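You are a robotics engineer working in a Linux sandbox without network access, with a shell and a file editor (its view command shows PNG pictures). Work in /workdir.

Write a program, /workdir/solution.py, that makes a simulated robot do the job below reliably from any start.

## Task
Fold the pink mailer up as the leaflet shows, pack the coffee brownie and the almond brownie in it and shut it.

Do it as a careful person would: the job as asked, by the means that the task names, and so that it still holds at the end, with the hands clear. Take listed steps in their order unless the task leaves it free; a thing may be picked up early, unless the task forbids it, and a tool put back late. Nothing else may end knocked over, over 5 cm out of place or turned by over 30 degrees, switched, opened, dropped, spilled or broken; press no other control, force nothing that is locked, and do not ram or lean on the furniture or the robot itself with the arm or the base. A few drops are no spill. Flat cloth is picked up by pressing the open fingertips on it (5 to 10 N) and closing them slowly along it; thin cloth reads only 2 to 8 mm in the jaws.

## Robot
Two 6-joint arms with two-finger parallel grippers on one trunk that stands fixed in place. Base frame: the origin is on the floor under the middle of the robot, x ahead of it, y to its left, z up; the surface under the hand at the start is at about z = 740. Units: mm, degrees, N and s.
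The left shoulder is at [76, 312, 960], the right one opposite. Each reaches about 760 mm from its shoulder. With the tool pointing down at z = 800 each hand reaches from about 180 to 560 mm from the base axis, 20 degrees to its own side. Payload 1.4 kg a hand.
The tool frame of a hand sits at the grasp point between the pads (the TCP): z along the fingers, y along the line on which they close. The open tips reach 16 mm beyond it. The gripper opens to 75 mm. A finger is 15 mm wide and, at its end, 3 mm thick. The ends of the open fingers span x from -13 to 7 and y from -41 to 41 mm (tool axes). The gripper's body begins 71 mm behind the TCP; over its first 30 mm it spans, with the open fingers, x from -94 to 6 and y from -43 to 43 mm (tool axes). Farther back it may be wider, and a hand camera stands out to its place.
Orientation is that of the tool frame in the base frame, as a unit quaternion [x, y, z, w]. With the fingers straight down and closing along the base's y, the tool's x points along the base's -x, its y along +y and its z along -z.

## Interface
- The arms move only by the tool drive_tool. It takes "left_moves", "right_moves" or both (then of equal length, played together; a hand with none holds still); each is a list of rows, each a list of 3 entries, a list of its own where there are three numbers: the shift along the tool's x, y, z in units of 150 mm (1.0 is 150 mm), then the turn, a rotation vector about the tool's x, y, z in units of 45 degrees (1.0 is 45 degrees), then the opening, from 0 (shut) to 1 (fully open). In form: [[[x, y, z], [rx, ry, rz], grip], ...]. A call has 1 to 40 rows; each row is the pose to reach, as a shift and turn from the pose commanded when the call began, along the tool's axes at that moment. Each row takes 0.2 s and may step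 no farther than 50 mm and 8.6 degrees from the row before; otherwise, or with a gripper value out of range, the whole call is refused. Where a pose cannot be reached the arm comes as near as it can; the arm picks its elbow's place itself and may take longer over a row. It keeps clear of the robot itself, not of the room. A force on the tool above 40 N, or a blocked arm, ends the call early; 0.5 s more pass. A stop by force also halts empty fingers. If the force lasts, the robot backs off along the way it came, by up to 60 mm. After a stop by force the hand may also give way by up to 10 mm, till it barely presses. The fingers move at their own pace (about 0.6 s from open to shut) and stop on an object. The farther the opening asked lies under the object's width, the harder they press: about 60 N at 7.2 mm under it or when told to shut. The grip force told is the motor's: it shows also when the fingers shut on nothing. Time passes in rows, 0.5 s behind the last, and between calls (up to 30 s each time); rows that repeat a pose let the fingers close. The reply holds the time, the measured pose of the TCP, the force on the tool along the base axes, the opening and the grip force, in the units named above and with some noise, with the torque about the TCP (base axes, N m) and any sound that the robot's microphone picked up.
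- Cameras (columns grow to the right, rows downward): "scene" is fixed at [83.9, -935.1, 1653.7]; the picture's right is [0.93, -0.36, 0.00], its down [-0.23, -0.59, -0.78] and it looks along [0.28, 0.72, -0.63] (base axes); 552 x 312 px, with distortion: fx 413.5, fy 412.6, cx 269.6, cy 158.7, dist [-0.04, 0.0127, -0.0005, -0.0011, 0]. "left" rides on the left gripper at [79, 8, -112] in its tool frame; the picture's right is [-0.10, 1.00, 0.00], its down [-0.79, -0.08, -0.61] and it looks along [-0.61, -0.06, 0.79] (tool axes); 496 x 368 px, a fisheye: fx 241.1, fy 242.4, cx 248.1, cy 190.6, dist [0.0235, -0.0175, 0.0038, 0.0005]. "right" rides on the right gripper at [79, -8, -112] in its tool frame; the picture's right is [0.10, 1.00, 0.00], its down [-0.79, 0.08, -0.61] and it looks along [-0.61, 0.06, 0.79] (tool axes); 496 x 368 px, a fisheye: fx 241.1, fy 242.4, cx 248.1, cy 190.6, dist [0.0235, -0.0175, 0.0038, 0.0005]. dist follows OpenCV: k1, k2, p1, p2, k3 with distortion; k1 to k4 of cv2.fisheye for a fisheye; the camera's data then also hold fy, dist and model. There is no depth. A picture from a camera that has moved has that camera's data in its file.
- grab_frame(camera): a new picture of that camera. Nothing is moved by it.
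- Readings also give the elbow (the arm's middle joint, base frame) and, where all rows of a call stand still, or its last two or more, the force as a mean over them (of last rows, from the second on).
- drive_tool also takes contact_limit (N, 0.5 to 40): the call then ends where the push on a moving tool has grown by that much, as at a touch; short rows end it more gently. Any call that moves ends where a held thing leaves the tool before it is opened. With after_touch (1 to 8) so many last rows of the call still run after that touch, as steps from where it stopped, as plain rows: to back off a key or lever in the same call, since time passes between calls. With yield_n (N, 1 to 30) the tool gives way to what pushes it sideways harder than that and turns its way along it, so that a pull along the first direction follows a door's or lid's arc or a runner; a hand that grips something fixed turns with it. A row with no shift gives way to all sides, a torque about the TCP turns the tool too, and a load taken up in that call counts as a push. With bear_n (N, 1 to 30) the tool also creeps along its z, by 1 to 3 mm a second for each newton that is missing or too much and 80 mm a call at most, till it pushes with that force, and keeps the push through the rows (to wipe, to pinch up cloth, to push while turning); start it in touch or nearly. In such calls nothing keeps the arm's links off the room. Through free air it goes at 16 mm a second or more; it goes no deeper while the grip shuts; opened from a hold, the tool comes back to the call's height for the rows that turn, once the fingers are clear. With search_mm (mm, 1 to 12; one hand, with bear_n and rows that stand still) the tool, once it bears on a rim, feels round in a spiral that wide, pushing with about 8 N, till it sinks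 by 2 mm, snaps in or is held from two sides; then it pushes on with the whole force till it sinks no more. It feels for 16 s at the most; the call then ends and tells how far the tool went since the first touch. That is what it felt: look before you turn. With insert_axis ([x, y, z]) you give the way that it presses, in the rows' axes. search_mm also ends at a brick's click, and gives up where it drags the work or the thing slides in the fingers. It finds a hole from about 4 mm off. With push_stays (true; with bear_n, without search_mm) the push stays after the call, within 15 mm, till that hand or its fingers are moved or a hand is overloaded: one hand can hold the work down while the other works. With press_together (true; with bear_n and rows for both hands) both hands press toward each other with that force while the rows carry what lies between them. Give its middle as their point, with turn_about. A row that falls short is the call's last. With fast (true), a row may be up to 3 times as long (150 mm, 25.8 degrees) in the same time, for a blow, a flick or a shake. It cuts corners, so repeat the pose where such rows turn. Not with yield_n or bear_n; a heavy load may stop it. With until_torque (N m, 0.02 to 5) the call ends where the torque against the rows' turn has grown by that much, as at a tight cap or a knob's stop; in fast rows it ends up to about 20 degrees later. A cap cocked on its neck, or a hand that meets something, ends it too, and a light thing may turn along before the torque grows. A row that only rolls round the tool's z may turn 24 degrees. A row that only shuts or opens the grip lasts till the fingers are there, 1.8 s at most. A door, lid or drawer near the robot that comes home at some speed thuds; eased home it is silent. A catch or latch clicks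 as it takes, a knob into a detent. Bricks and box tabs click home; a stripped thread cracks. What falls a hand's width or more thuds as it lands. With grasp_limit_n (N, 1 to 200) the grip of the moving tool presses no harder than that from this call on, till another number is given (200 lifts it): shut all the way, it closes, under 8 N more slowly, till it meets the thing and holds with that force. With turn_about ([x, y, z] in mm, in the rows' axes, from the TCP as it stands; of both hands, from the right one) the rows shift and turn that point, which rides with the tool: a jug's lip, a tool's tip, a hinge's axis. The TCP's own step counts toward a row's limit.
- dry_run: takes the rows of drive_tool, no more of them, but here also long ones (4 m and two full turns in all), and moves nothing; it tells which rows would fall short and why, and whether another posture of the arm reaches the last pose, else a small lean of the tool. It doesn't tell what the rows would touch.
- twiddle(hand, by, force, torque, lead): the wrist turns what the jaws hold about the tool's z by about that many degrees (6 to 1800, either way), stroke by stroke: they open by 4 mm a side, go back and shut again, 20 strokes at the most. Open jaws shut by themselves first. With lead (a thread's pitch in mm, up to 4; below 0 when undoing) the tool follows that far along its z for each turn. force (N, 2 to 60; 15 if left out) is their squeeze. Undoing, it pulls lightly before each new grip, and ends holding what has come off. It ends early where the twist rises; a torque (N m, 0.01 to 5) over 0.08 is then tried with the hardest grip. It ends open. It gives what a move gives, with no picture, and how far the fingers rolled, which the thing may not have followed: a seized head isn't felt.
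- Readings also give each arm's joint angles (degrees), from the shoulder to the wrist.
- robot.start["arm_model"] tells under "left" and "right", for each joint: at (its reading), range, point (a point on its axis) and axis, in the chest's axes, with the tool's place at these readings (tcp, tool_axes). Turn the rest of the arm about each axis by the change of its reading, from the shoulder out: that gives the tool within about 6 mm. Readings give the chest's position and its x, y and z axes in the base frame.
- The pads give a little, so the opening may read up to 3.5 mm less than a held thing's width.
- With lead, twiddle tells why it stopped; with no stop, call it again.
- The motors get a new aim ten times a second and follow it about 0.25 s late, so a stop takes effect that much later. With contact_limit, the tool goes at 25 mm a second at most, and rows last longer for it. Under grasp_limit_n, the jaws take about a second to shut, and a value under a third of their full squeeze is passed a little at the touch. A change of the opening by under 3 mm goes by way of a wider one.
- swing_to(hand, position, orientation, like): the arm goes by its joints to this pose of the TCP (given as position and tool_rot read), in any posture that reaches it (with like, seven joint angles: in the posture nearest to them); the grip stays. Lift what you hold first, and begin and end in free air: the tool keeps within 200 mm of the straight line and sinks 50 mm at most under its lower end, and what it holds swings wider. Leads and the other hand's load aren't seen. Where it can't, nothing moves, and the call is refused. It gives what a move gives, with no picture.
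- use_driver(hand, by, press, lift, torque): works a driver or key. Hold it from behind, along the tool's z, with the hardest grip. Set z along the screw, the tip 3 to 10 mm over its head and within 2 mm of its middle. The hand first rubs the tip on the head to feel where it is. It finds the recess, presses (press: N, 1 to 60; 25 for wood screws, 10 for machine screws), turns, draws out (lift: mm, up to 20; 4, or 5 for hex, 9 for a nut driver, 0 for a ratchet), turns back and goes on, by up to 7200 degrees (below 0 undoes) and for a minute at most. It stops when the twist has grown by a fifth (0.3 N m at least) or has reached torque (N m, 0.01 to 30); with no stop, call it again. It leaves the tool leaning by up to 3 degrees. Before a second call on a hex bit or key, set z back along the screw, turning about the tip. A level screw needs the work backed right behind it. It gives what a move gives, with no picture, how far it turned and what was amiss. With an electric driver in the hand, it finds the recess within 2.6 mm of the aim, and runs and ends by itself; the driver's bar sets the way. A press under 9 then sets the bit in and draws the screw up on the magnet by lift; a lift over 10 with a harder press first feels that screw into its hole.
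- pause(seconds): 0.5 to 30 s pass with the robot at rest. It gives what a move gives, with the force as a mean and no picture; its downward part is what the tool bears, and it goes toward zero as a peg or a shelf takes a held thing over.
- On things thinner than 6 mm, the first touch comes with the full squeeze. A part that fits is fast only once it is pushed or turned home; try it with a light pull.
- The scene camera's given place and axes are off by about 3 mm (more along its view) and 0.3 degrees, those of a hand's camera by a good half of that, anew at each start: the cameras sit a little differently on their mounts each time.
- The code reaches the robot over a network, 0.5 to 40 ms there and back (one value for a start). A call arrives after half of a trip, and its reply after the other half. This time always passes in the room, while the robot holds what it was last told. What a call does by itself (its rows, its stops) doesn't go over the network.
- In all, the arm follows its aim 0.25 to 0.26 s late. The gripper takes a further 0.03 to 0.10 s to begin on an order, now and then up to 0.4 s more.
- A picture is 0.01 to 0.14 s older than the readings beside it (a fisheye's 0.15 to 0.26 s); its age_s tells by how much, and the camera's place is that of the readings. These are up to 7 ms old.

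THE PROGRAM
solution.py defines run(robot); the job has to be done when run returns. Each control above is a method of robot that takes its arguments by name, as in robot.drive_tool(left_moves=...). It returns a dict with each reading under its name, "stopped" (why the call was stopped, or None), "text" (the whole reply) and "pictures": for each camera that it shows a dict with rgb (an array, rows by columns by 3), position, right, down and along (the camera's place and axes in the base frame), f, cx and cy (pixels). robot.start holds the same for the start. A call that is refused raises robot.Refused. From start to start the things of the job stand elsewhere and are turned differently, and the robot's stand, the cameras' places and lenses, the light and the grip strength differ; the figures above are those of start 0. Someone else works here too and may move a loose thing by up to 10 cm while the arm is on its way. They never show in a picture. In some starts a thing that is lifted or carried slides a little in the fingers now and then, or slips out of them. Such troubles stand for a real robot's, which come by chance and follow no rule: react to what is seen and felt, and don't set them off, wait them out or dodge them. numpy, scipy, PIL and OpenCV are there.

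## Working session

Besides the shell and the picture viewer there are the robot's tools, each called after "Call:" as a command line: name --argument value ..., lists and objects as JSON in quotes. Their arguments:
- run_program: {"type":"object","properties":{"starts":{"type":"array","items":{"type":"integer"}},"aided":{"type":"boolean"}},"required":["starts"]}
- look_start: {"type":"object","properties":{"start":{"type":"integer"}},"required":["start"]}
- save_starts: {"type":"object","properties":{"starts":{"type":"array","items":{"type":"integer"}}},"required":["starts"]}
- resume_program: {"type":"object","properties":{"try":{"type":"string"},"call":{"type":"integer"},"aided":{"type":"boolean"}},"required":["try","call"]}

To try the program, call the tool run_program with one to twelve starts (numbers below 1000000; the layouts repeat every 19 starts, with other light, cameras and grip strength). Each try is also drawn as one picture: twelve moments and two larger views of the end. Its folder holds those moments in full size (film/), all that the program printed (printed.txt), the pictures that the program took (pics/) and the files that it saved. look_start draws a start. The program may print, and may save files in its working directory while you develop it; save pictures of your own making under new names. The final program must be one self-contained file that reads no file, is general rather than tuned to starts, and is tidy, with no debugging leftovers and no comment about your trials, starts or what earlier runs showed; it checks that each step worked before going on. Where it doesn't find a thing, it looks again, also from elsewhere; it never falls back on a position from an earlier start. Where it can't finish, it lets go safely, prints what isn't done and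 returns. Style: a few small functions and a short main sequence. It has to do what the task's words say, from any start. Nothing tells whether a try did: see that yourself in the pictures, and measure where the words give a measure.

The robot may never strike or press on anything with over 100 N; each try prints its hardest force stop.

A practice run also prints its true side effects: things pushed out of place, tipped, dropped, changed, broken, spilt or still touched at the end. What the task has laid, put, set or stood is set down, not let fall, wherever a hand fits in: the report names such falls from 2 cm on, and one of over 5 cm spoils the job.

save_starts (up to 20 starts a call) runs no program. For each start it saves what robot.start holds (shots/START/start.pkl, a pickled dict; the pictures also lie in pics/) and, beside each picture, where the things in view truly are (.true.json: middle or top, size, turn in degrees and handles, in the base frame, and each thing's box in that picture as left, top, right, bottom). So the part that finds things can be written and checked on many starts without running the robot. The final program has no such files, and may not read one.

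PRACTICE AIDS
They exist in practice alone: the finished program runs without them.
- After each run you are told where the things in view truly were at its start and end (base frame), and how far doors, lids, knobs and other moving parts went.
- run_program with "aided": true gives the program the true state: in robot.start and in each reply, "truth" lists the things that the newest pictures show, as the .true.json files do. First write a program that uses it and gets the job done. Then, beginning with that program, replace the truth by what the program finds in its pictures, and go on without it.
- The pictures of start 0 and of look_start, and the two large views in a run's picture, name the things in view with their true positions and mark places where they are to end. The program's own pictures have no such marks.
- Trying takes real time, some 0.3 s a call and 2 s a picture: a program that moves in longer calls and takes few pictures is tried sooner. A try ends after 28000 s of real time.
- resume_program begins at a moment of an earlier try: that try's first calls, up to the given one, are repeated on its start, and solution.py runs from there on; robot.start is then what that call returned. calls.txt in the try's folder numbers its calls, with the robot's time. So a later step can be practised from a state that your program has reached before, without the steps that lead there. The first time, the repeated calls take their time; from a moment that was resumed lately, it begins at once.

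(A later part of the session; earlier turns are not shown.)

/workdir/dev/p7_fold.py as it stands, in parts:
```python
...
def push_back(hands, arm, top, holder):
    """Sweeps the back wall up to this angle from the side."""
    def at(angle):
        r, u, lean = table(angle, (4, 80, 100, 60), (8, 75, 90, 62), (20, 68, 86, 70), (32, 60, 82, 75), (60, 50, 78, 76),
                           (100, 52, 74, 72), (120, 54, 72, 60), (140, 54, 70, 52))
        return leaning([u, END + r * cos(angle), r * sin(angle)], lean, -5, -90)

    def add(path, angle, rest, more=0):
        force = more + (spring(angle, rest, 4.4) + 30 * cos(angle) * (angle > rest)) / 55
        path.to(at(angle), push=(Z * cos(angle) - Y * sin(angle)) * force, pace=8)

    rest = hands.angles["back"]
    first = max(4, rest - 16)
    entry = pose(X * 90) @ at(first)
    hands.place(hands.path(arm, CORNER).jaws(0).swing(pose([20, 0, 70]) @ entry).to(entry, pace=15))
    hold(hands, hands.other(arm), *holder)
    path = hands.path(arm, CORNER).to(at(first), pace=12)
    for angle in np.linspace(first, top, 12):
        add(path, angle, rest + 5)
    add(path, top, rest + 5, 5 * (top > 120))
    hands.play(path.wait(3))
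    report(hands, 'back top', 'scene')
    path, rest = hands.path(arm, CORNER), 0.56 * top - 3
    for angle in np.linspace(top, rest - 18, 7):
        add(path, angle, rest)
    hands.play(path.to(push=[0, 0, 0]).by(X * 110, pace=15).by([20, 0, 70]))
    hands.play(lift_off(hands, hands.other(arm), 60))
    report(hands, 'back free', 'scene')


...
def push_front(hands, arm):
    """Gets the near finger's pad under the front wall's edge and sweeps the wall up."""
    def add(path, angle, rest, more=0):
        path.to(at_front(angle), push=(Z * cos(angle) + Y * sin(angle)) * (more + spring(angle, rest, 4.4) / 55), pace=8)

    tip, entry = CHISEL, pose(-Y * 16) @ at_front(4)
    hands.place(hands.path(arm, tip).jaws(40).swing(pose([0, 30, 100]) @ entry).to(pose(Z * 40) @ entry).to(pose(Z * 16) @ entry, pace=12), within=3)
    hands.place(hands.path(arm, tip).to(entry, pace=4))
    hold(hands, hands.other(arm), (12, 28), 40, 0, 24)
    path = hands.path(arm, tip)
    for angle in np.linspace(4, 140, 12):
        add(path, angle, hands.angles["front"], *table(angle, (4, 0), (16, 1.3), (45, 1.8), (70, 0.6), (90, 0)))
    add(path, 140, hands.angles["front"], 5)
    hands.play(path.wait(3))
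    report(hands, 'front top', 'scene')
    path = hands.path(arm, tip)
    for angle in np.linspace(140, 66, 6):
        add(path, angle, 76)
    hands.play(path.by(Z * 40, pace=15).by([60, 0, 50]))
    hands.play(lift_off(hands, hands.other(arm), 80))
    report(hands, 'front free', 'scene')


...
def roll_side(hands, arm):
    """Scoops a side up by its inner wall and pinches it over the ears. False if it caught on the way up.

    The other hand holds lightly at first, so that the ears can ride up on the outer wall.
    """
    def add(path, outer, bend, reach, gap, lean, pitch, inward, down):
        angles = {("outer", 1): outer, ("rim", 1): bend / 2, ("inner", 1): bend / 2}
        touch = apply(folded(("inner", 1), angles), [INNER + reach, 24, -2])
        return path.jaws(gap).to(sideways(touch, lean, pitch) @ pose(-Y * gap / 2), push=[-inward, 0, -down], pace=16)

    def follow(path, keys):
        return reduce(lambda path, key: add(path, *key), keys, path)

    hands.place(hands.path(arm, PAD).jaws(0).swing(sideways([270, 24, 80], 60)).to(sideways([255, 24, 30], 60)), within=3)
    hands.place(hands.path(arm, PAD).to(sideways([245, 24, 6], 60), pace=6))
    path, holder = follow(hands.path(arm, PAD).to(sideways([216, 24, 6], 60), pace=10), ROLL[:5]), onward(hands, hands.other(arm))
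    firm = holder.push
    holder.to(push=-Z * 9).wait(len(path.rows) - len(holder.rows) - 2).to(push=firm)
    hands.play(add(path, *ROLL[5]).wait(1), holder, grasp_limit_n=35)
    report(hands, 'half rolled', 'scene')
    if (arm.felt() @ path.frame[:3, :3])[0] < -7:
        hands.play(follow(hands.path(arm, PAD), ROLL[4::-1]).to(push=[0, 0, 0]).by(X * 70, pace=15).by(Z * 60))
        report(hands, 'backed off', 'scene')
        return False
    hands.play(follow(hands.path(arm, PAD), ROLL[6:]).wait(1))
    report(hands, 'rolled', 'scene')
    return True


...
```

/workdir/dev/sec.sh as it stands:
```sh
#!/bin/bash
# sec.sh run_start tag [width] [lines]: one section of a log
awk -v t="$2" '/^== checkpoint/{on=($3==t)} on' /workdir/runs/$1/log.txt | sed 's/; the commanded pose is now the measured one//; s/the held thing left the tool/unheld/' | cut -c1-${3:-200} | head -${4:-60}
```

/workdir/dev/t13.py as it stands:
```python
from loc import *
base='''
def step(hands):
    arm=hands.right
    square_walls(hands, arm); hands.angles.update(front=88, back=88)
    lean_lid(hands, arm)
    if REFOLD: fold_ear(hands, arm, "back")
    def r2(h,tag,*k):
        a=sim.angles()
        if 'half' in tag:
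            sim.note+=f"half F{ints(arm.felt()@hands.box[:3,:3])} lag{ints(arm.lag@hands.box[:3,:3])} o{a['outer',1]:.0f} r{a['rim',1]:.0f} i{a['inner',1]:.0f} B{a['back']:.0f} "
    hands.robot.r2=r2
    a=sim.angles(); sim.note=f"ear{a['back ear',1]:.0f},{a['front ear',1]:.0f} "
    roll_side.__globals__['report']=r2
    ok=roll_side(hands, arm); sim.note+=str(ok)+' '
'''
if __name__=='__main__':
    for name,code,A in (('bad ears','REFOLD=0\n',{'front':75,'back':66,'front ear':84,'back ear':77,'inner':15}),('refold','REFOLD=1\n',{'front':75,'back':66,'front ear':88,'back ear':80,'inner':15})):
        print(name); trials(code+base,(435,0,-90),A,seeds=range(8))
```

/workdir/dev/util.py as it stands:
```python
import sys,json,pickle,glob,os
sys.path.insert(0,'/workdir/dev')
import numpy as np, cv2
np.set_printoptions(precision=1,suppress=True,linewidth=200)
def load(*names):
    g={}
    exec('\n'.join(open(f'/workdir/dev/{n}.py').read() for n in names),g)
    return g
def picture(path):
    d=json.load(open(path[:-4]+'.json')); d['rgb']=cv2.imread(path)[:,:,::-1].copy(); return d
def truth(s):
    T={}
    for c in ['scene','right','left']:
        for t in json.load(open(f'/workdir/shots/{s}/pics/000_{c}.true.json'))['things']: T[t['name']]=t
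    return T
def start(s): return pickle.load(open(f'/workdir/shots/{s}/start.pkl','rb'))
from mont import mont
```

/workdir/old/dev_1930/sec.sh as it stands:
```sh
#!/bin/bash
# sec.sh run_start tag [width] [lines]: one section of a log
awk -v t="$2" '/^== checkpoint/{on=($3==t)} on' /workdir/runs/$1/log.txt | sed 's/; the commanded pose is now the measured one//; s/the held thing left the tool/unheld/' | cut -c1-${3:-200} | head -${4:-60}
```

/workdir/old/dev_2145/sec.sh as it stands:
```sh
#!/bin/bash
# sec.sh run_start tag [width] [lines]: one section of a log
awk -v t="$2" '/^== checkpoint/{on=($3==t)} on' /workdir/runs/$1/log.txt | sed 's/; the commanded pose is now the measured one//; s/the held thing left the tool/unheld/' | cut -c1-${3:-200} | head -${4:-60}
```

```bash
cd /workdir; grep -A6 -E "^#(363) fit" runs/052_start15/log.txt | cut -c1-200; grep -A6 -E "^#(346) fit" runs/052_start4/log.txt | cut -c1-200;  grep -h "ear top" runs/052*/log.txt | sed -E 's/^#[0-9]+ (.*) ear top:.*\| ([lr]) tip(\([^)]*\)) off(\([^)]*\)) F(\([^)]*\)) g0.*/\1 \2 \3 \4/' | sort | awk '{printf "%s %s%s%s; ", $1,$2,$3,$4} END{print ""}' | fold -w 220
```

```text
#363 fit 0.98 0.1s true(432,-11,-88) err(2.3,0.2,-0.3) F=84[88] B=84 Lid=-1[-5] Rfe=90 Rbe=90 Ro=90 Rr=86[90] Ri=94[90] Lbe=80[85]
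#365 lid leant: F=84 B=84 box=425,-9,-88,0 | l tip(-52,88,154) off(1,1,0) F(-1,0,1) g0
#370 back ear top:  | l tip(-56,63,61) off(5,18,21) F(1,1,-2) g0
#377 fit 0.97 0.5s true(434,-14,-89) err(-0.4,-2.1,-0.1) Lid=-1[-4] Rfe=90 Rbe=90 Ro=90 Rr=87[90] Ri=92 Lfe=87 Lbe=80[85] Li=15
#380 rim 8 13 0: Ri=92 box=426,-12,-89,0 | r tip(96,-43,68) off(1,-1,2) F(-1,2,-16) g9
#383 fit 0.98 0.1s true(437,-14,-90) err(2.6,-1.8,0.0) F=84[88] B=85 Lid=-1[-4] Rfe=90 Rbe=90 Ro=90 Rr=88 Ri=93 Lbe=80[85]
#385 lid leant: Rr=88 box=430,-12,-90,0 | l tip(-52,88,160) off(2,0,5) F(0,2,-1) g0
#346 fit 0.98 0.2s true(443,-14,-89) err(-3.4,-1.2,0.3) F=84[88] B=84 Rfe=90 Rbe=90 Ro=90 Rr=80[90] Ri=100[90] Lbe=78[85]
#348 lid leant: F=84 B=84 box=447,-5,-89,0 | l tip(-52,87,155) off(0,0,0) F(0,1,0) g0
#352 back ear top:  | l tip(-56,56,54) off(5,11,15) F(1,3,-3) g0
#359 fit 0.98 0.4s true(441,-18,-89) err(-0.4,0.2,0.5) Lid=-1[-4] Rfe=90 Rbe=90 Ro=90 Rr=80[90] Ri=99[90] Lfe=83 Lbe=91[85] Li=15
#362 rim 8 13 0: Lbe=91 box=445,-9,-89,0 | r tip(96,-41,68) off(0,1,3) F(-1,1,-15) g9
#365 fit 0.99 0.2s true(446,-16,-92) err(-0.4,-1.4,0.8) F=84[88] B=84 Lid=-1[-4] Rfe=90 Rbe=90 Ro=90 Rr=81[90] Ri=100[90] Lbe=91[85]
#367 lid leant: box=450,-7,-91,0 | l tip(-51,85,156) off(1,-1,1) F(0,1,-1) g0
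#295 backeartop:; #300 fronteartop:; back l(-53,55,34)(2,3,7); back l(-54,54,31)(1,2,3); back l(-54,57,36)(1,7,9); back l(-54,61,38)(1,8,9); back l(-54,65,48)(3,6,19); back l(-55,54,30)(1,1,2); back l(-55,68,31)(2,5,2); 
back l(-56,50,50)(5,5,11); back l(-56,53,51)(4,7,11); back l(-56,55,54)(4,9,14); back l(-56,56,54)(5,11,15); back l(-56,57,31)(-2,4,4); back l(-56,60,31)(2,6,5); back l(-56,63,61)(5,18,21); back l(-57,55,25)(-2,2,-2); ba
ck l(-57,56,32)(-1,4,5); back l(-58,56,49)(3,11,11); back l(-58,56,52)(5,10,13); back l(-59,52,48)(2,8,9); back l(-59,55,46)(2,10,8); back l(-59,55,52)(5,9,14); back l(-60,55,50)(4,8,10); back l(-60,59,52)(4,12,13); back
 r(50,64,40)(-4,10,12); back r(52,63,32)(-5,4,2); back r(53,46,21)(-4,-9,-6); back r(54,58,31)(-2,1,3); back r(55,57,30)(1,-2,0); back r(55,63,35)(-2,3,5); back r(56,53,24)(-1,-5,-4); back r(56,58,29)(-1,-1,-1); back r(5
7,53,46)(-4,8,8); back r(57,54,53)(-4,8,14); back r(57,54,53)(-7,7,13); back r(57,58,30)(0,1,1); back r(57,58,36)(1,3,7); back r(57,62,30)(0,-3,2); back r(58,52,47)(-3,7,8); back r(58,52,50)(-3,7,10); back r(58,53,54)(-5
,8,17); back r(58,54,49)(-3,9,10); back r(58,55,49)(-3,9,9); back r(59,52,48)(-2,7,8); back r(59,53,52)(-4,7,15); back r(59,54,54)(-3,9,17); back r(59,55,55)(-4,10,18); back r(60,52,49)(-2,8,11); back r(61,53,46)(-4,6,9)
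; front l(-51,-60,26)(4,-12,2); front l(-53,-55,26)(3,-6,2); front l(-53,-57,22)(2,-10,-1); front l(-55,-55,24)(0,-8,1); front l(-55,-57,22)(1,-8,-2); front l(-56,-51,25)(0,-5,2); front l(-56,-56,22)(0,-8,-1); front l(-5
6,-57,25)(1,-11,1); front l(-57,-53,29)(-1,-7,4); front l(-57,-56,23)(0,-8,-2); front r(51,-59,25)(-4,-6,0); front r(53,-59,28)(-2,-8,1); front r(53,-61,26)(-2,-8,0); front r(54,-57,27)(-1,-5,0); front r(54,-57,27)(-1,-5
,1); front r(54,-58,26)(-1,-7,-2); front r(54,-58,26)(-1,-7,0); front r(54,-59,27)(-1,-6,0); front r(55,-56,25)(-2,-7,-1); front r(55,-59,25)(0,-7,-1); front r(57,-62,29)(2,-9,2); 
```

```bash
cd /workdir; for f in runs/052*/log.txt; do s=$(echo $f | grep -o 'start[0-9]*'); echo "$s $(grep -E "roll (58|45|41)|front top|back top|ear top|landed|gripped:|lifted|carried|slid 1/|half rolled" $f | sed -E 's/^#[0-9]+ //; s/:.*//; s/roll 58/lb/; s/roll 45/ls/; s/roll 41/lf/; s/front top/FT/; s/back top/BT/; s/(front|back) ear top/e/; s/slid.*/~/; s/gripped//; s/lifted/P/; s/half rolled/R/; s/landed/sq/; s/carried/C/' | tr '\n' ' ' | tr -s ' ')"; done; cat dev/t14.py; sed -n 1,200p dev/loc.py
```

```text
start1  P P ~ ~ ~ ~ ~ ~ lb BT 
start10  P P ~ ~ lb lb BT BT ~ ~ ls ls lf FT e e e e sq e R C e R P P 
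start11  P P ~ lb BT BT ~ ls ls ls lf FT e e e e sq e R ~ ~ ~ 
start13  P ~ ~ lb lb ~ ~ BT BT BT BT ~ ls ls lf lf FT e e e e e sq e sq e sq e sq e R R e R C P P 
start14  P ~ ~ ~ ~ ~ lb BT BT ~ ls ls lf FT e e e e sq e R e R P P P 
start15  P P ~ ~ ~ lb BT BT ~ ls ls lf FT e e e e sq e R e e R P P 
start17  P P ~ lb BT BT ~ ls ls lf FT e e e e sq e R e R P P 
start18  P P ~ lb ~ ~ ~ BT ~ BT ~ ~ ls ls lf FT e e e e sq e R e R P P 
start3  P P ~ ~ lb BT ~ BT ~ ls ls lf FT e e e e sq e R e R P P 
start4  P P ~ ~ lb BT BT ~ ls ls lf FT e e e e sq e R e e R P P 
start6  P P ~ ~ lb BT ~ ~ ~ BT ~ ls ls ls lf lf FT e e e e sq e R e R P P 
start8  P ~ ~ lb BT BT ~ ls ls lf FT e e e e sq e R e R P P 
from loc import *
import t13
left=t13.base.replace('arm=hands.right','arm=hands.left').replace('square_walls(hands, arm);','take_side(hands, hands.right, 13); locate(hands);').replace("',1]","',-1]")
R={(n,1):90 for n in('outer','rim','inner','front ear','back ear')}
if __name__=='__main__':
    print('bad ears'); trials('REFOLD=0\n'+t13.base,(435,0,-90),{'front':75,'back':66,'front ear':84,'back ear':77,'inner':15},seeds=range(6))
    print('left'); trials('REFOLD=1\n'+left,(440,0,-91),{'front':86,'back':86,'front ear':85,'back ear':78,'inner':15,**R},seeds=range(6))
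"""helpers to run solution pieces on my own model"""
import sys,glob,time; sys.path.insert(0,'/workdir/dev')
from sim import *
def program():
    G={}; exec(compile(''.join(open(f).read() for f in sorted(glob.glob('/workdir/dev/p[0-9]*_*.py')))+open('/workdir/dev/spheres.py').read()+open('/workdir/dev/harness.py').read(),'prog','exec'),G); G['STEP']=False; return G
def setup(sim,G=None,quiet=False,park=True):
    G=G or program(); G['log']=(lambda *a:None) if quiet else print; hands=G['begin'](sim); hands.box=pose(np.r_[sim.box()[:2,3],741.5],turn(Z*heading(sim.box()[:3,0])))
    def report(hands,tag,cam=None):
        sim.snap(tag)
        if quiet: return
        hands.robot.note(dict(truth=sim.truth())); B=inv(hands.box)
        print(f'{tag}:',short(sim.angles()),*[f'| {a.name[0]} off{(B[:3,:3]@(apply(a.place,a.point)-apply(a.aim,a.point))).round().astype(int)} g{a.gap:.0f}' for a in hands.both if a.place[2,3]<860 and a.push[2]>-17],'||',' '.join(w for w in sim.said().split() if not(w[1]=='_' and '>floor' in w)))
    G['report']=report; G['checkpoint']=lambda *a: None
    if park: hands.place(*[G['Path'](a).jaws(0).swing(G['spot']([330,380,170])) for a in hands.both],within=9)
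    return G,hands
import multiprocessing as mp
def short(A,least=3):
    return ' '.join(f'{tag(n).replace("_ear","E").replace("front","F").replace("back","B")}={A[n]:.0f}' for n in HINGES if abs(A[n])>least)
def limits(G,hands,sim):
    """watches commanded rows for joint limits, the trunk and the other arm"""
    worst=sim.worst=dict(limit=99,told=999,trunk=999); row=G['Arm'].row
    def watched(a,q,*r):
        T=row(a,q,*r); a.told=a.inverse(T); a.k=getattr(a,'k',0)+1
        worst['limit']=min(worst['limit'],(q-LOW).min(),(HIGH-q).min(),q[2]-21)
        if a.k%3==0:
            A=a.balls(a.told,a.grip*75)[7:]; worst['trunk']=min(worst['trunk'],(np.linalg.norm(np.maximum(0,abs(A[:,:3]-[10,0,820])-[150,445,35]),axis=1)-A[:,3]).min())
        a.trail=getattr(a,'trail',[])+[(a.told,a.grip)]
        return T
    G['Arm'].row=watched; play=G['Hands'].play
    def played(h,*p,**o):
        for a in h.both: a.trail=[(getattr(a,'told',a.q),a.grip)]
        r=play(h,*p,**o); n=max(len(a.trail) for a in h.both)
        for i in list(range(1,n,2))+[n-1]: worst['told']=min(worst['told'],G['clearance'](*[a.balls(a.trail[min(i,len(a.trail)-1)][0],a.trail[min(i,len(a.trail)-1)][1]*75) for a in h.both]))
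        pass
        return r
    G['Hands'].play=played
MU=[0.7,0.45]
def world(seed,box,angles,noise=1.0,code='',quiet=True):
    r=np.random.default_rng(seed+1000); k=noise if seed else 0
    A={n:(lambda a:a+(r.normal(0,1.5)*k if 5<abs(a)<88 else 0))(angles.get(n,angles.get(n[0],0))) for n in HINGES}
    sim=Sim(np.array(box)+k*r.normal(0,[5,5,1.5]),A,seed,k,mu=MU[0]+0.15*k*r.uniform(-1,1),mucard=MU[1]+0.25*MU[1]*k*r.uniform(-1,1),stiff=1+0.1*k*r.uniform(-1,1))
    G=program(); exec(code,G); G,hands=setup(sim,G,quiet); limits(G,hands,sim)
    def locate(h,guess=None):
        h.box=pose(np.r_[sim.box()[:2,3]+k*r.normal(0,1.2,2),741.5],turn(Z*(heading(sim.box()[:3,0])+k*r.normal(0,.4))))
        h.angles={n:a+k*r.normal(0,1.5) for n,a in sim.angles().items()}
    G['locate']=locate; locate(hands); sim.touch={}; sim.t0=sim.d.time; sim.b0=sim.box(); G['sim']=sim
    return sim,G,hands
def summary(sim,hide=()):
    T={}
    for(a,b),F in sim.touch.items():
        if a[1]=='_' and F>1: k=a.rstrip('+-0123')+'>'+b; T[k]=max(T.get(k,0),F)
    D=inv(sim.b0)@sim.box()
    return f"{short(sim.angles())} | moved {D[0,3]:.0f},{D[1,3]:.0f},{heading(D[:3,0]):.0f} {'LOCK'*sum(sim.locked.values())} {'STOP'*getattr(sim,'stops',0)} t{sim.d.time-sim.t0:.0f} "+' '.join(f'{k}{v:.0f}' for k,v in sim.worst.items() if v<dict(limit=1,told=25,trunk=35)[k])+' | '+' '.join(f'{k}:{F:.0f}' for k,F in T.items() if k not in hide)
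def _one(a):
    seed,box,angles,noise,code,hide=a; sim,G,hands=world(seed,box,angles,noise,code)
    try: G['step'](hands)
    except G['NotDone'] as e: return f'{seed}: NOTDONE {e} '+summary(sim,hide)
    return f'{seed}: '+getattr(sim,'note','')+summary(sim,hide)
def trials(code,box,angles,seeds=range(6),noise=1.0,hide=()):
    with mp.Pool(2) as p:
        for line in p.imap(_one,[(s,box,angles,noise,code,hide) for s in seeds]): print(line[:260])
def show(code,box,angles,seed=0,noise=1.0,**view):
    sim,G,hands=world(seed,box,angles,noise,code,quiet=False); G['STEP']=True
    try: G['step'](hands)
    except G['NotDone'] as e: print('NOTDONE',e)
    print(summary(sim)); sim.sheet(**view); return sim
def trace(sim,every=2,least=0.3,skip=()):
    """prints contacts as they change"""
    run=sim.run; st=dict(n=0,last=None)
    def traced(seconds,*a,**k):
        r=run(seconds,*a,**k); st['n']+=1; C={k:v for k,v in sim.contacts()[0].items() if v[0]>least and not any(k[0].startswith(x) for x in skip)}; keys=frozenset((a.rstrip('0123'),b) for a,b in C)
        if keys!=st['last'] or(keys and st['n']%every==0): print(f'  t{sim.d.time-sim.t0:.1f}',short(sim.angles()),'|',' '.join(f"{a}>{b}:{F:.1f}@{p[0]:.0f},{p[1]:.0f},{p[2]:.0f}" for(a,b),(F,p) in C.items()))
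        st['last']=keys; return r
    sim.run=traced
```

```bash
cd /workdir/dev; ./sec.sh 052_start14 pack_both 190 40; grep -l "tuck_in" t*.py /tmp/*.py 2>/dev/null; sed -n 1,60p sim.py | cut -c1-260
```

```text
== checkpoint pack_both call 416 t=862.3
#421 almond true (390,-437,750,-179,0) err [ 2.6 -2.6 -1. ] mark 0.38
#426 almond true (390,-437,750,-179,0) err [ 1.6 -2.6 -1. ] mark 0.35
#428 gripped:  | r tip(446,-30,7) off(1,-3,-2) F(0,0,1) g0
#429 lifted: Rr=82 Ri=97 Lbe=90 Lo=90 Lr=81 Li=98 box=455,2,-95,0 | r tip(448,-23,26) off(4,4,2) F(-1,0,1) g0
#435 fit 0.97 0.1s true(451,-3,-96) err(0.5,-0.5,-0.0) Rfe=90 Rbe=90 Ro=90 Rr=82[90] Ri=97[90] Lfe=90 Lo=90 Lr=81[90] Li=98[90]
#440 almond true (356,-348,750,-180,0) err [ 2.  -3.2 -1.5] mark 0.38
#444 almond true (356,-348,750,-180,0) err [ 0.  -1.2  0. ] mark 0.35
#446 gripped:  | r tip(358,-68,8) off(0,1,-1) F(0,-1,2) g40
#447 lifted: alm=356,-348,750,-180 | r tip(359,-66,24) off(1,5,0) F(0,-1,3) g40
#453 down:  | r tip(5,29,13) off(6,-1,-1) F(-1,0,-3) g40
#459 fit 0.96 0.1s true(451,-3,-96) err(-0.5,-1.1,-0.0) Rfe=90 Rbe=90 Ro=90 Rr=82[90] Ri=97[90] Lfe=90 Lo=90 Lr=81[90] Li=98[90]
#464 almond true (482,-5,753,-96,0) err [ 0.7  0.9 -1. ] mark 0.42
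#469 coffee true (444,541,750,91,0) err [-0.5  4.5 -1. ] mark 0.68
#475 coffee true (444,541,750,91,0) err [-1.5  7.5 -1. ] mark 0.64
#478 gripped:  | l tip(-544,-59,7) off(-1,-2,-2) F(0,0,1) g40
#479 lifted: alm=482,-4,752,-96 | l tip(-543,-55,30) off(-1,3,6) F(0,0,-1) g40
#485 down:  | l tip(-3,-26,10) off(-3,-6,-4) F(0,1,-1) g40
#491 fit 0.96 0.1s true(451,-3,-96) err(0.1,-1.7,0.5) Rfe=90 Rbe=90 Ro=90 Rr=82[90] Ri=97[90] Lfe=90 Lo=90 Lr=81[90] Li=98[90]
#496 coffee true (428,14,753,-95,0) err [4.1 1.  0.5] mark 0.52
t9.py
/tmp/b1.py
/tmp/b2.py
/tmp/b3.py
/tmp/b4.py
/tmp/c1.py
"""My own small physics model of the arms and the card, from measured values. Offers the robot's calls."""
import os,sys,pickle,copy
os.environ['MUJOCO_GL']='disable'
sys.path.insert(0,'/workdir/dev')
import mujoco
from util import *
K=load('p1_math','p2_arm','p3_cam','p4_model'); globals().update({k:K[k] for k in 'Arm pose inv apply turn turn_of PANELS folded X Y Z Rotation SHOULDER UPPER FORE CRANK WRIST WRIST_IN_TOOL FRICTION LOW HIGH sin cos unit heading nudge'.split()})
KP=np.array([80,80,80,10,10,10.]); KD=np.array([5,5,5,1.5,1.5,1.5])
NAME={'floor':'pink mailer','front':'front wall','back':'back wall','lid':'lid','tuck':'tuck flap'}
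for s,w in((1,'right'),(-1,'left')):
    for k,n in{'front ear':'front ear','back ear':'back ear','wing':'lid wing','outer':'outer wall','rim':'wall top','inner':'inner wall'}.items(): NAME[k,s]=w+' '+n
def tag(n): return n if isinstance(n,str) else ('R' if n[1]>0 else 'L')+n[0].replace(' ','_')
CREASE=dict(front=4.5,back=4.5,lid=4.1,tuck=3.9,wing=2.65,outer=2.9,rim=2.9,inner=1.5); CREASE['front ear']=CREASE['back ear']=1.44
HINGES=[n for n in PANELS if n!='floor']
def f(v,k=1e-3): return ' '.join(f'{x*k:.6g}' for x in np.ravel(v))
def quat(R): return f(np.roll(Rotation.from_matrix(R).as_quat(),1),1)
def xml(mu,mucard):
    meshes=[]
    def mesh(name,V): meshes.append(f'<mesh name="{name}" vertex="{f(V)}"/>'); return f'type="mesh" mesh="{name}"'
    def panel(n,origin):
        parent,point,axis,outline=PANELS[n]; o=np.array(outline,float); p=np.r_[point,0] if parent else np.zeros(3)
        if n[0]=='inner': o=o[abs(o[:,0])<231]; o[:,0]=np.clip(o[:,0],-229.3,229.3)
        if 'ear' in n[0]: o[:,1]=np.sign(o[:,1])*np.maximum(abs(o[:,1]),65.3)
        lo,hi=o.min(0),o.max(0)
        if n in('floor','front','back','lid') or n[0] in('outer','rim'): g=f'type="box" pos="{f(np.r_[(lo+hi)/2,0]-p)}" size="{f(np.r_[(hi-lo)/2,1.5])}"'
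        else: g=mesh(tag(n),[np.r_[q,z]-p for q in o for z in(-1.5,1.5)])
        more=''
        def block(name,a,b,extra=''): a,b=np.array(a,float),np.array(b,float); return f'<geom name="{name}" class="card" type="box" pos="{f(np.r_[(a+b)/2,0]-p)}" size="{f(np.r_[abs(b-a)/2,1.5])}" {extra}/>'
        if n=='floor':
            g=f'type="box" size="{f([90,61.5,1.5])}"'
            more=''.join(block(f'floor{k}{i}',(k*u0,v0),(k*u1,v1)) for k in(1,-1) for i,(u0,u1,v0,v1) in enumerate([(95.2,98.3,-61.5,61.5),(90,95.2,-61.5,-46),(90,95.2,-20,20),(90,95.2,46,61.5)]))
        if n[0]=='inner': more=''.join(block(f'{tag(n)}tab{k}',(n[1]*222,k*22),(n[1]*232.2,k*43)) for k in(1,-1))
        j=f'<joint name="{tag(n)}" axis="{f(axis,1)}" stiffness="{0.72*CREASE[n if isinstance(n,str) else n[0]]*180/np.pi/1000}" frictionloss="{0.72*CREASE[n if isinstance(n,str) else n[0]]*9/1000}" solreffriction="0.004 1" solimpfriction="0.999 0.9999 0.001" 
        return f'<body name="{tag(n)}" pos="{f(p-origin)}">{j}<geom name="{tag(n)}" class="card" {g}/>'+more+''.join(panel(c,p) for c in PANELS if PANELS[c][0]==n)+'</body>'
    def ring(z,s):
        lo=np.interp(-z,[-16,0,20,38,71],[-8,-18,-35,-53,-90]); t=np.interp(-z,[-16,0,20,40,60,71],[3,5,11.5,21,32,32])
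        return [(x,s*y,z) for x in(4,lo) for y in(0,t)]
    def arm(a,s):
        J=lambda i,ax: f'<joint name="{a}{i}" axis="{ax}" damping="{KD[i]}" armature="{0.04 if i<3 else 0.005}" frictionloss="{np.radians(FRICTION[i])*KP[i]}" solreffriction="0.004 1" solimpfriction="0.999 0.9999 0.001"/>'
        fingers=''.join(f'<body name="{a}f{k}" gravcomp="1"><joint name="{a}f{k}" type="slide" axis="0 {k} 0" armature="0.6" damping="120" range="0 0.0375" limited="true"/>'+''.join(f'<geom name="{a}_finger{"+" if k>0 else "-"}{i}" class="hand" mass="0.02" {me
        Rt=np.diag([-1.,1,-1]); e=FORE*np.array([-sin(CRANK),0,cos(CRANK)])
        return f'''<body name="{a}0" pos="{f([60,-300*s,960])}" gravcomp="1">{J(0,f"0 0 {s}")}<geom class="ghost" size="0.03" mass="0.5"/>
<body pos="{f([SHOULDER,0,0])}" gravcomp="1">{J(1,"0 1 0")}<geom name="{a}_upper" class="hand" type="capsule" size="0.034" fromto="0 0 0.02 0 0 {UPPER/1000}" mass="1.2"/>
<body pos="{f([0,0,UPPER])}" gravcomp="1">{J(2,"0 1 0")}<geom name="{a}_fore" class="hand" type="capsule" size="0.03" fromto="-0.06 0 0 {f(e)}" mass="1"/>
<body pos="{f(e)}" gravcomp="1">{J(3,"0 1 0")}<geom name="{a}_wrist" class="hand" type="capsule" size="0.034" fromto="{f([0,0,WRIST])} {f([-70,0,WRIST])}" mass="0.4"/>
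<body pos="{f([0,0,WRIST])}" quat="{quat(turn(Y*180)@turn(X*90*s))}" gravcomp="1">{J(4,f"{-s} 0 0")}<geom class="ghost" size="0.03" mass="0.3"/>
<body gravcomp="1">{J(5,f"0 0 {-s}")}<geom class="ghost" size="0.03" mass="0.1"/>
<body name="{a}tool" pos="{f(-Rt@WRIST_IN_TOOL)}" quat="{quat(Rt)}" gravcomp="1">
<geom name="{a}_body" class="hand" type="box" pos="-0.044 0 -0.086" size="0.05 0.043 0.015" mass="0.3"/>
<geom name="{a}_motor" class="hand" type="cylinder" pos="-0.044 0 -0.135" size="0.031 0.035" mass="0.3"/>
<geom name="{a}_cam" class="hand" type="box" pos="0.08 0 -0.118" size="0.016 0.018 0.016" mass="0.03"/>
<geom name="{a}_bracket" class="hand" type="box" pos="0.03 0 -0.121" size="0.04 0.01 0.006" mass="0.01"/>{fingers}</body></body></body></body></body></body></body>'''
    world=panel('floor',np.zeros(3))+arm('l',-1)+arm('r',1)+''.join(f'<body name="b{i}" pos="0.4 {y} 0.75"><joint type="free" name="b{i}"/><geom name="brownie{i}" class="card" type="box" size="0.0525 0.02 0.01" mass="0.08" friction="0.5"/></body>' for i,y in e
    act=''.join(f'<position joint="{a}{i}" kp="{KP[i]}"/>' for a in'lr' for i in range(6))+''.join(f'<position joint="{a}f1" kp="33000" forcerange="-120 120" forcelimited="true"/>' for a in'lr')
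    eq=''.join(f'<joint joint1="{a}f1" joint2="{a}f-1" solref="0.004 1" solimp="0.99 0.999 0.001"/>' for a in'lr')
    ex=''
    return f'''<mujoco><compiler angle="degree"/><option timestep="0.002" integrator="implicitfast" cone="elliptic" impratio="5" iterations="40" tolerance="1e-7" noslip_iterations="2"/>
<default><geom solref="0.004 1" solimp="0.99 0.999 0.0005"/>
<default class="card"><geom density="165" friction="{mucard}" contype="1" conaffinity="15"/></default>
<default class="hand"><geom friction="{mu}" contype="2" conaffinity="9"/></default><default class="ghost"><geom contype="0" conaffinity="0" group="3"/></default></default>
```

```bash
cd /workdir/dev; ls -lt /tmp/b?.py /tmp/c1.py; cat /tmp/c1.py | cut -c1-240; sed -n 60,175p sim.py | cut -c1-220
```

```text
-rw-r--r-- 1 agent agent 1002 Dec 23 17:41 /tmp/c1.py
-rw-r--r-- 1 agent agent  393 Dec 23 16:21 /tmp/b4.py
-rw-r--r-- 1 agent agent  634 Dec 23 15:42 /tmp/b3.py
-rw-r--r-- 1 agent agent  413 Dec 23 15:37 /tmp/b2.py
-rw-r--r-- 1 agent agent 1058 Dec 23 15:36 /tmp/b1.py
-rw-r--r-- 1 agent agent 1164 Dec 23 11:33 /tmp/bw.py
import sys; sys.path.insert(0,'/workdir/dev')
from chain import *
G=program(); fresh,W=rig(G); globals().update(G)
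steps=[('side',A0,lambda h:loosen_side(h,h.right),(270,300,330,360)),('lback',A0,lambda h:loosen_back(h,h.right),(255,270,300,330,360,480)),('sback',A1,lambda h:start_back(h,h.right),(255,270,300,330,360,480)),
('fback',A2,lambda h:finish_back(h,h.right),(340,370,400,450,480)),('lfront',A3,lambda h:loosen_front(h,h.right),(370,400,430,480)),('pfront',A4,lambda h:push_front(h,h.right),(370,400,430,480)),
('ears',A5,lambda h:fold_ears(h,h.right),(370,400,430,480)),('sideR',A6,lambda h:(square_walls(h,h.right),roll_side(h,h.right),lock_side(h,h.right,h.left),roll_side(h,h.left),lock_side(h,h.left),let_go(h,*h.both)),(370,400,430,450,480)),
('lid',A7,lambda h:(fold_wings(h),tuck_in(h,h.right)),(430,450,470,490))]
for n,A,f,xs in steps:
    for x in xs:
        for yaw in((-90,-65) if x<320 and n!='side' else(-90,)):
            h=fresh(x,0,yaw,A); f(h); print(n,x,yaw,line(W,x))
<default class="hand"><geom friction="{mu}" contype="2" conaffinity="9"/></default><default class="ghost"><geom contype="0" conaffinity="0" group="3"/></default></default>
<asset>{"".join(meshes)}</asset><worldbody><geom name="table" type="plane" size="2 2 1" pos="0 0 0.74" friction="0.35" contype="8" conaffinity="3"/>
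<geom name="trunk" type="box" pos="0.01 0 0.82" size="0.15 0.445 0.035" contype="8" conaffinity="3"/>{world}</worldbody><contact>{ex}</contact><equality>{eq}</equality><actuator>{act}</actuator></mujoco>'''.replace('name
BASE=start(17)
class Sim:
    class Refused(Exception): pass
    def __init__(s,box=(410,0,-90),angles={},seed=0,noise=0.0,mu=0.7,mucard=0.4,stiff=1.0):
        s.args=dict(seed=seed,noise=noise,mu=mu,mucard=mucard,stiff=stiff); s.m=m=mujoco.MjModel.from_xml_string(xml(mu,mucard)); s.d=d=mujoco.MjData(m); r=np.random.default_rng(seed)
        adr=lambda n: m.joint(n).qposadr[0]
        s.h=np.array([adr(tag(n)) for n in HINGES]); s.j={a:np.array([adr(f'{a[0]}{i}') for i in range(6)]) for a in('left','right')}; s.g={a:adr(a[0]+'f1') for a in s.j}
        for n in HINGES: m.joint(tag(n)).stiffness[0]*=stiff
        s.off={a:r.normal(0,0.13*noise,6) for a in s.j}
        for a in s.j:
            for i in range(6): m.joint(f'{a[0]}{i}').frictionloss[0]*=1+0.2*noise*r.uniform(-1,1)
        st=dict(BASE); st['chest position']=[0,0,960]; st['chest axes']=np.eye(3).tolist()
        s.kin={a:Arm(st,a) for a in s.j}; s.target={a:s.kin[a].angles.copy() for a in s.j}; s.command={a:s.kin[a].reading for a in s.j}; s.grip={a:1. for a in s.j}; s.jaw={a:1. for a in s.j}; s.limit={a:60 for a in s.j}
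        for a in s.j: d.qpos[s.j[a]]=np.radians(s.target[a]+s.off[a]); d.qpos[s.g[a]]=d.qpos[adr(a[0]+'f-1')]=0.0375
        s.locked={1:False,-1:False}; s.set(box,angles); s.film=[]; s.touch={}; s.start=dict(st); s.run(0.3); s.start.update(s.reply()); s.start['truth']=s.truth()
    def set(s,box=None,angles=None):
        if box is not None: s.d.qpos[:7]=[box[0]/1e3,box[1]/1e3,.7415,cos(box[2]/2),0,0,sin(box[2]/2)]
        if angles is not None:
            a=np.array([angles.get(n,angles.get(n[0],0)) for n in HINGES],float); s.d.qpos[s.h]=np.radians(a); s.m.qpos_spring[s.h]=np.radians(np.maximum(0,a-8.5+8*np.cos(np.radians(a))*[n=='back' for n in HINGES])*(a>5)
            for n in('front','back'):
                if angles.get(n,0)>48: s.m.qpos_spring[s.h[HINGES.index(n)]]=np.radians(65+2*(n=='back'))
            for k in(1,-1):
                if all(angles.get((n,k),angles.get(n,0))>75 for n in('outer','rim','inner')): s.lock(k)
        s.d.qvel[:]=0; mujoco.mj_forward(s.m,s.d)
    def lock(s,k):
        s.locked[k]=True
        for n in('outer','rim','inner'): j=s.m.joint(tag((n,k))); j.stiffness[0]=5; s.m.qpos_spring[j.qposadr[0]]=np.radians(dict(outer=90,rim=80,inner=100)[n]); j.damping[0]=0.03
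    def angles(s): return dict(zip(HINGES,np.degrees(s.d.qpos[s.h])))
    def box(s): return pose(s.d.qpos[:3]*1e3,s.d.xmat[s.m.body('floor').id].reshape(3,3))
    def save(s): return pickle.dumps(dict(args=s.args,qpos=s.d.qpos,spring=s.m.qpos_spring,time=s.d.time,**{k:getattr(s,k) for k in'target command grip jaw limit locked'.split()}))
    @staticmethod
    def load(b,**args):
        c=pickle.loads(b); s=Sim(**{**c.pop('args'),**args}); s.d.qpos[:]=c.pop('qpos'); s.m.qpos_spring[:]=c.pop('spring'); s.d.time=c.pop('time'); s.d.qvel[:]=0; vars(s).update(c)
        for k in(1,-1):
            if s.locked[k]: s.lock(k)
        mujoco.mj_forward(s.m,s.d); s.start.update(s.reply()); return s
    def contacts(s):
        out={}; F=np.zeros(6); total={'l':np.zeros(3),'r':np.zeros(3)}; B=inv(s.box())
        for i,c in enumerate(s.d.contact):
            a,b=s.m.geom(c.geom1).name,s.m.geom(c.geom2).name; mujoco.mj_contactForce(s.m,s.d,i,F); w=c.frame.reshape(3,3).T@F[:3]
            for n,k in((a,-1),(b,1)):
                if n[1]=='_': total[n[0]]+=k*w
            a,b=[('floor' if x.startswith('floor') else x) for x in(a,b)]
            if F[0]>0.01 and('table' not in(a,b) or '_' in(a[1],b[1])):
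                key=tuple(sorted((a,b),key=lambda n:(n[1]!='_',n))); e=out.setdefault(key,[0,np.zeros(3)]); e[0]+=F[0]; e[1]+=F[0]*apply(B,c.pos*1e3)
        return {k:(v[0],v[1]/v[0]) for k,v in out.items()},total
    def said(s,least=0.15): return ' '.join(f"{a}>{b}:{F:.1f}@{p[0]:.0f},{p[1]:.0f},{p[2]:.0f}" for(a,b),(F,p) in s.contacts()[0].items() if F>least)
    def run(s,seconds,goal=None,watch=None):
        n=int(round(seconds/0.02)); first=dict(s.target); m,d=s.m,s.d; free=np.array([not(h[0] in('outer','rim','inner') and s.locked[h[1]]) for h in HINGES])
        for i in range(1,n+1):
            for k,a in enumerate(s.j):
                if goal and a in goal: s.target[a]=first[a]+(goal[a]-first[a])*i/n
                d.ctrl[6*k:6*k+6]=np.radians(s.target[a]+s.off[a]); s.jaw[a]+=np.clip(s.grip[a]-s.jaw[a],-.033,.033); d.ctrl[12+k]=s.jaw[a]*0.0375-(0.002 if s.jaw[a]<=0 else 0); m.actuator_forcerange[12+k]=[-2*s.limit[a]
            mujoco.mj_step(m,d,10)
            t=np.degrees(d.qpos[s.h]); r=np.degrees(m.qpos_spring[s.h]); r2=np.maximum(r,np.where(t>27,.575*(t-27),t-27)); r2=np.minimum(r2,np.where(t>-27,t+27,.575*(t+27))); m.qpos_spring[s.h[free]]=np.radians(r2[free])
            if i%5==0:
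                A=s.angles()
                for k in(1,-1):
                    if not s.locked[k] and A['outer',k]>60:
                        p=apply(folded(('inner',k),A),[k*230.4,0,0])
                        if abs(p[0]*k-91.7)<2.2 and A['rim',k]>78: s.lock(k); free=np.array([not(h[0] in('outer','rim','inner') and s.locked[h[1]]) for h in HINGES]); s.sound='click'
                C,total=s.contacts()
                for key,(F,p) in C.items(): s.touch[key]=max(s.touch.get(key,0),F)
                if watch and max(np.linalg.norm(total[a[0]]) for a in watch)>40: return 'stopped: the force on the tool passed its limit at 40 N'
    def reply(s,stopped=None):
        r=dict(t=round(s.d.time,1),stopped=stopped,text='heard: click, click' if getattr(s,'sound',None) else ''); s.sound=None; total=s.contacts()[1]
        for k,a in enumerate(s.j):
            T=s.kin[a].forward(np.degrees(s.d.qpos[s.j[a]])-s.off[a]); r[a+'_position']=T[:3,3].tolist(); r[a+'_tool_rot']=Rotation.from_matrix(T[:3,:3]).as_quat().tolist()
            r[a+'_finger_gap']=s.d.qpos[s.g[a]]*2e3; r[a+'_contact_force']=total[a[0]].tolist(); r[a+'_grasp_force']=max(0,-s.d.actuator_force[12+k]/2)
        return r
    def drive_tool(s,left_moves=None,right_moves=None,grasp_limit_n=None,**o):
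        moves={a:v for a,v in(('left',left_moves),('right',right_moves)) if v}; first=dict(s.command); stopped=None; far=False
        for a in moves:
            if grasp_limit_n: s.limit[a]=min(60,grasp_limit_n)
        for i in range(len(next(iter(moves.values())))):
            goal={}
            for a in moves:
                p,w,s.grip[a]=moves[a][i]; s.command[a]=first[a]@pose(np.array(p)*150,turn(np.array(w)*45)); goal[a]=np.clip(s.kin[a].inverse(s.command[a]),LOW-3,HIGH+3)
            stopped=s.run(0.2,goal,moves)
            if s.every and i%s.every==0: s.snap()
            if stopped:
                for a in s.j: s.target[a]=np.degrees(s.d.qpos[s.j[a]])-s.off[a]; s.command[a]=s.kin[a].forward(s.target[a])
                break
        s.run(0.4); return s.reply(stopped)
    every=0
    def swing_to(s,hand,position,orientation):
        s.command[hand]=pose(position,Rotation.from_quat(orientation).as_matrix()); s.run(0.4,{hand:s.kin[hand].inverse(s.command[hand])}); return s.reply()
    def pause(s,seconds): s.run(seconds); return s.reply()
    def truth(s):
        B=s.box(); A=s.angles(); out=[dict(name='pink mailer',centre=B[:3,3].round().tolist(),yaw=round(heading(B[:3,0]),1),tilt=round(np.degrees(np.arccos(min(1,B[2,2])))))]
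        for n in HINGES:
            T=B@folded(n,A); o=np.array(PANELS[n][3]); out.append(dict(name='pink mailer '+NAME[n],now=A[n],centre=apply(T,np.r_[(o.min(0)+o.max(0))/2,0]).tolist(),pivot=apply(T,np.r_[PANELS[n][1],0]).tolist(),axis=(T[:3
        for i,n in enumerate(('coffee brownie','almond brownie')):
            b=s.d.body(f'b{i}'); out.append(dict(name=n,centre=(b.xpos*1e3).tolist(),yaw=heading(b.xmat.reshape(3,3)[:,0]),tilt=np.degrees(np.arccos(min(1,b.xmat[8])))))
        return out
    def grab_frame(s,camera): r=s.reply(); r['truth']=s.truth(); r['pictures']={camera:dict(rgb=np.zeros((2,2,3),np.uint8),f=1,cx=0,cy=0,right=X,down=Y,along=Z,position=[0,0,0])}; return r
    def snap(s,label=''): s.film.append((label,s.d.qpos.copy()))
    def render(s,qpos=None,eye=(500,-420,380),at=(0,0,45),size=(330,250),span=430,frame=None):
        d=mujoco.MjData(s.m); d.qpos[:]=s.d.qpos if qpos is None else qpos; mujoco.mj_kinematics(s.m,d)
        B=frame if frame is not None else pose(d.qpos[:3]*1e3,turn(Z*heading(d.xmat[s.m.body('floor').id].reshape(3,3)[:,0]))); e,a=apply(B,eye),apply(B,at); z=unit(a-e); x=unit(np.cross(z,Z)); y=np.cross(z,x); w,h=size
        u,v=np.meshgrid(np.arange(w)-w/2,np.arange(h)-h/2); V=z*(np.linalg.norm(a-e)*w/span)+u[...,None]*x+v[...,None]*y; V=(V/np.linalg.norm(V,axis=2,keepdims=True)).reshape(-1,3)
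        g=np.zeros(len(V),np.int32); D=np.zeros(len(V)); N=np.zeros(len(V)*3); groups=s.m.geom_group.copy()
        for i in range(s.m.ngeom):
            if s.m.geom(i).name.endswith(('trunk','upper','fore')): s.m.geom_group[i]=3
        mujoco.mj_multiRay(s.m,d,e/1e3,V.ravel(),np.array([1,1,1,0,0,0],np.uint8),1,-1,g,D,N,len(V),10); s.m.geom_group[:]=groups
        def colour(n): return (215,225,230) if n=='table' else (120,190,120) if n[:2]=='l_' else (220,150,100) if n[:2]=='r_' else (90,200,240) if 'ear' in n or 'wing' in n else (80,110,150) if 'brownie' in n else (230,1
        C=np.array([colour(s.m.geom(i).name+'  ') if s.m.geom(i).name!='table' else (215,225,230) for i in range(s.m.ngeom)]+[(255,255,255)],float)
        im=(C[g]*(0.6+0.4*abs(N.reshape(-1,3)@unit(B[:3,:3]@[.45,-.25,.85])))[:,None]).reshape(h,w,3); g=g.reshape(h,w); im[1:][g[1:]!=g[:-1]]*=.55; im[:,1:][g[:,1:]!=g[:,:-1]]*=.55
        return im.astype(np.uint8)
    def sheet(s,frames=None,cols=4,out='/workdir/v/m.png',**view):
        ims=[]
        for label,q in frames or s.film: im=s.render(q,**view); cv2.putText(im,label[:40],(3,13),0,0.45,(0,0,0),1); ims.append(im)
        mont(ims,1,cols,out)
```

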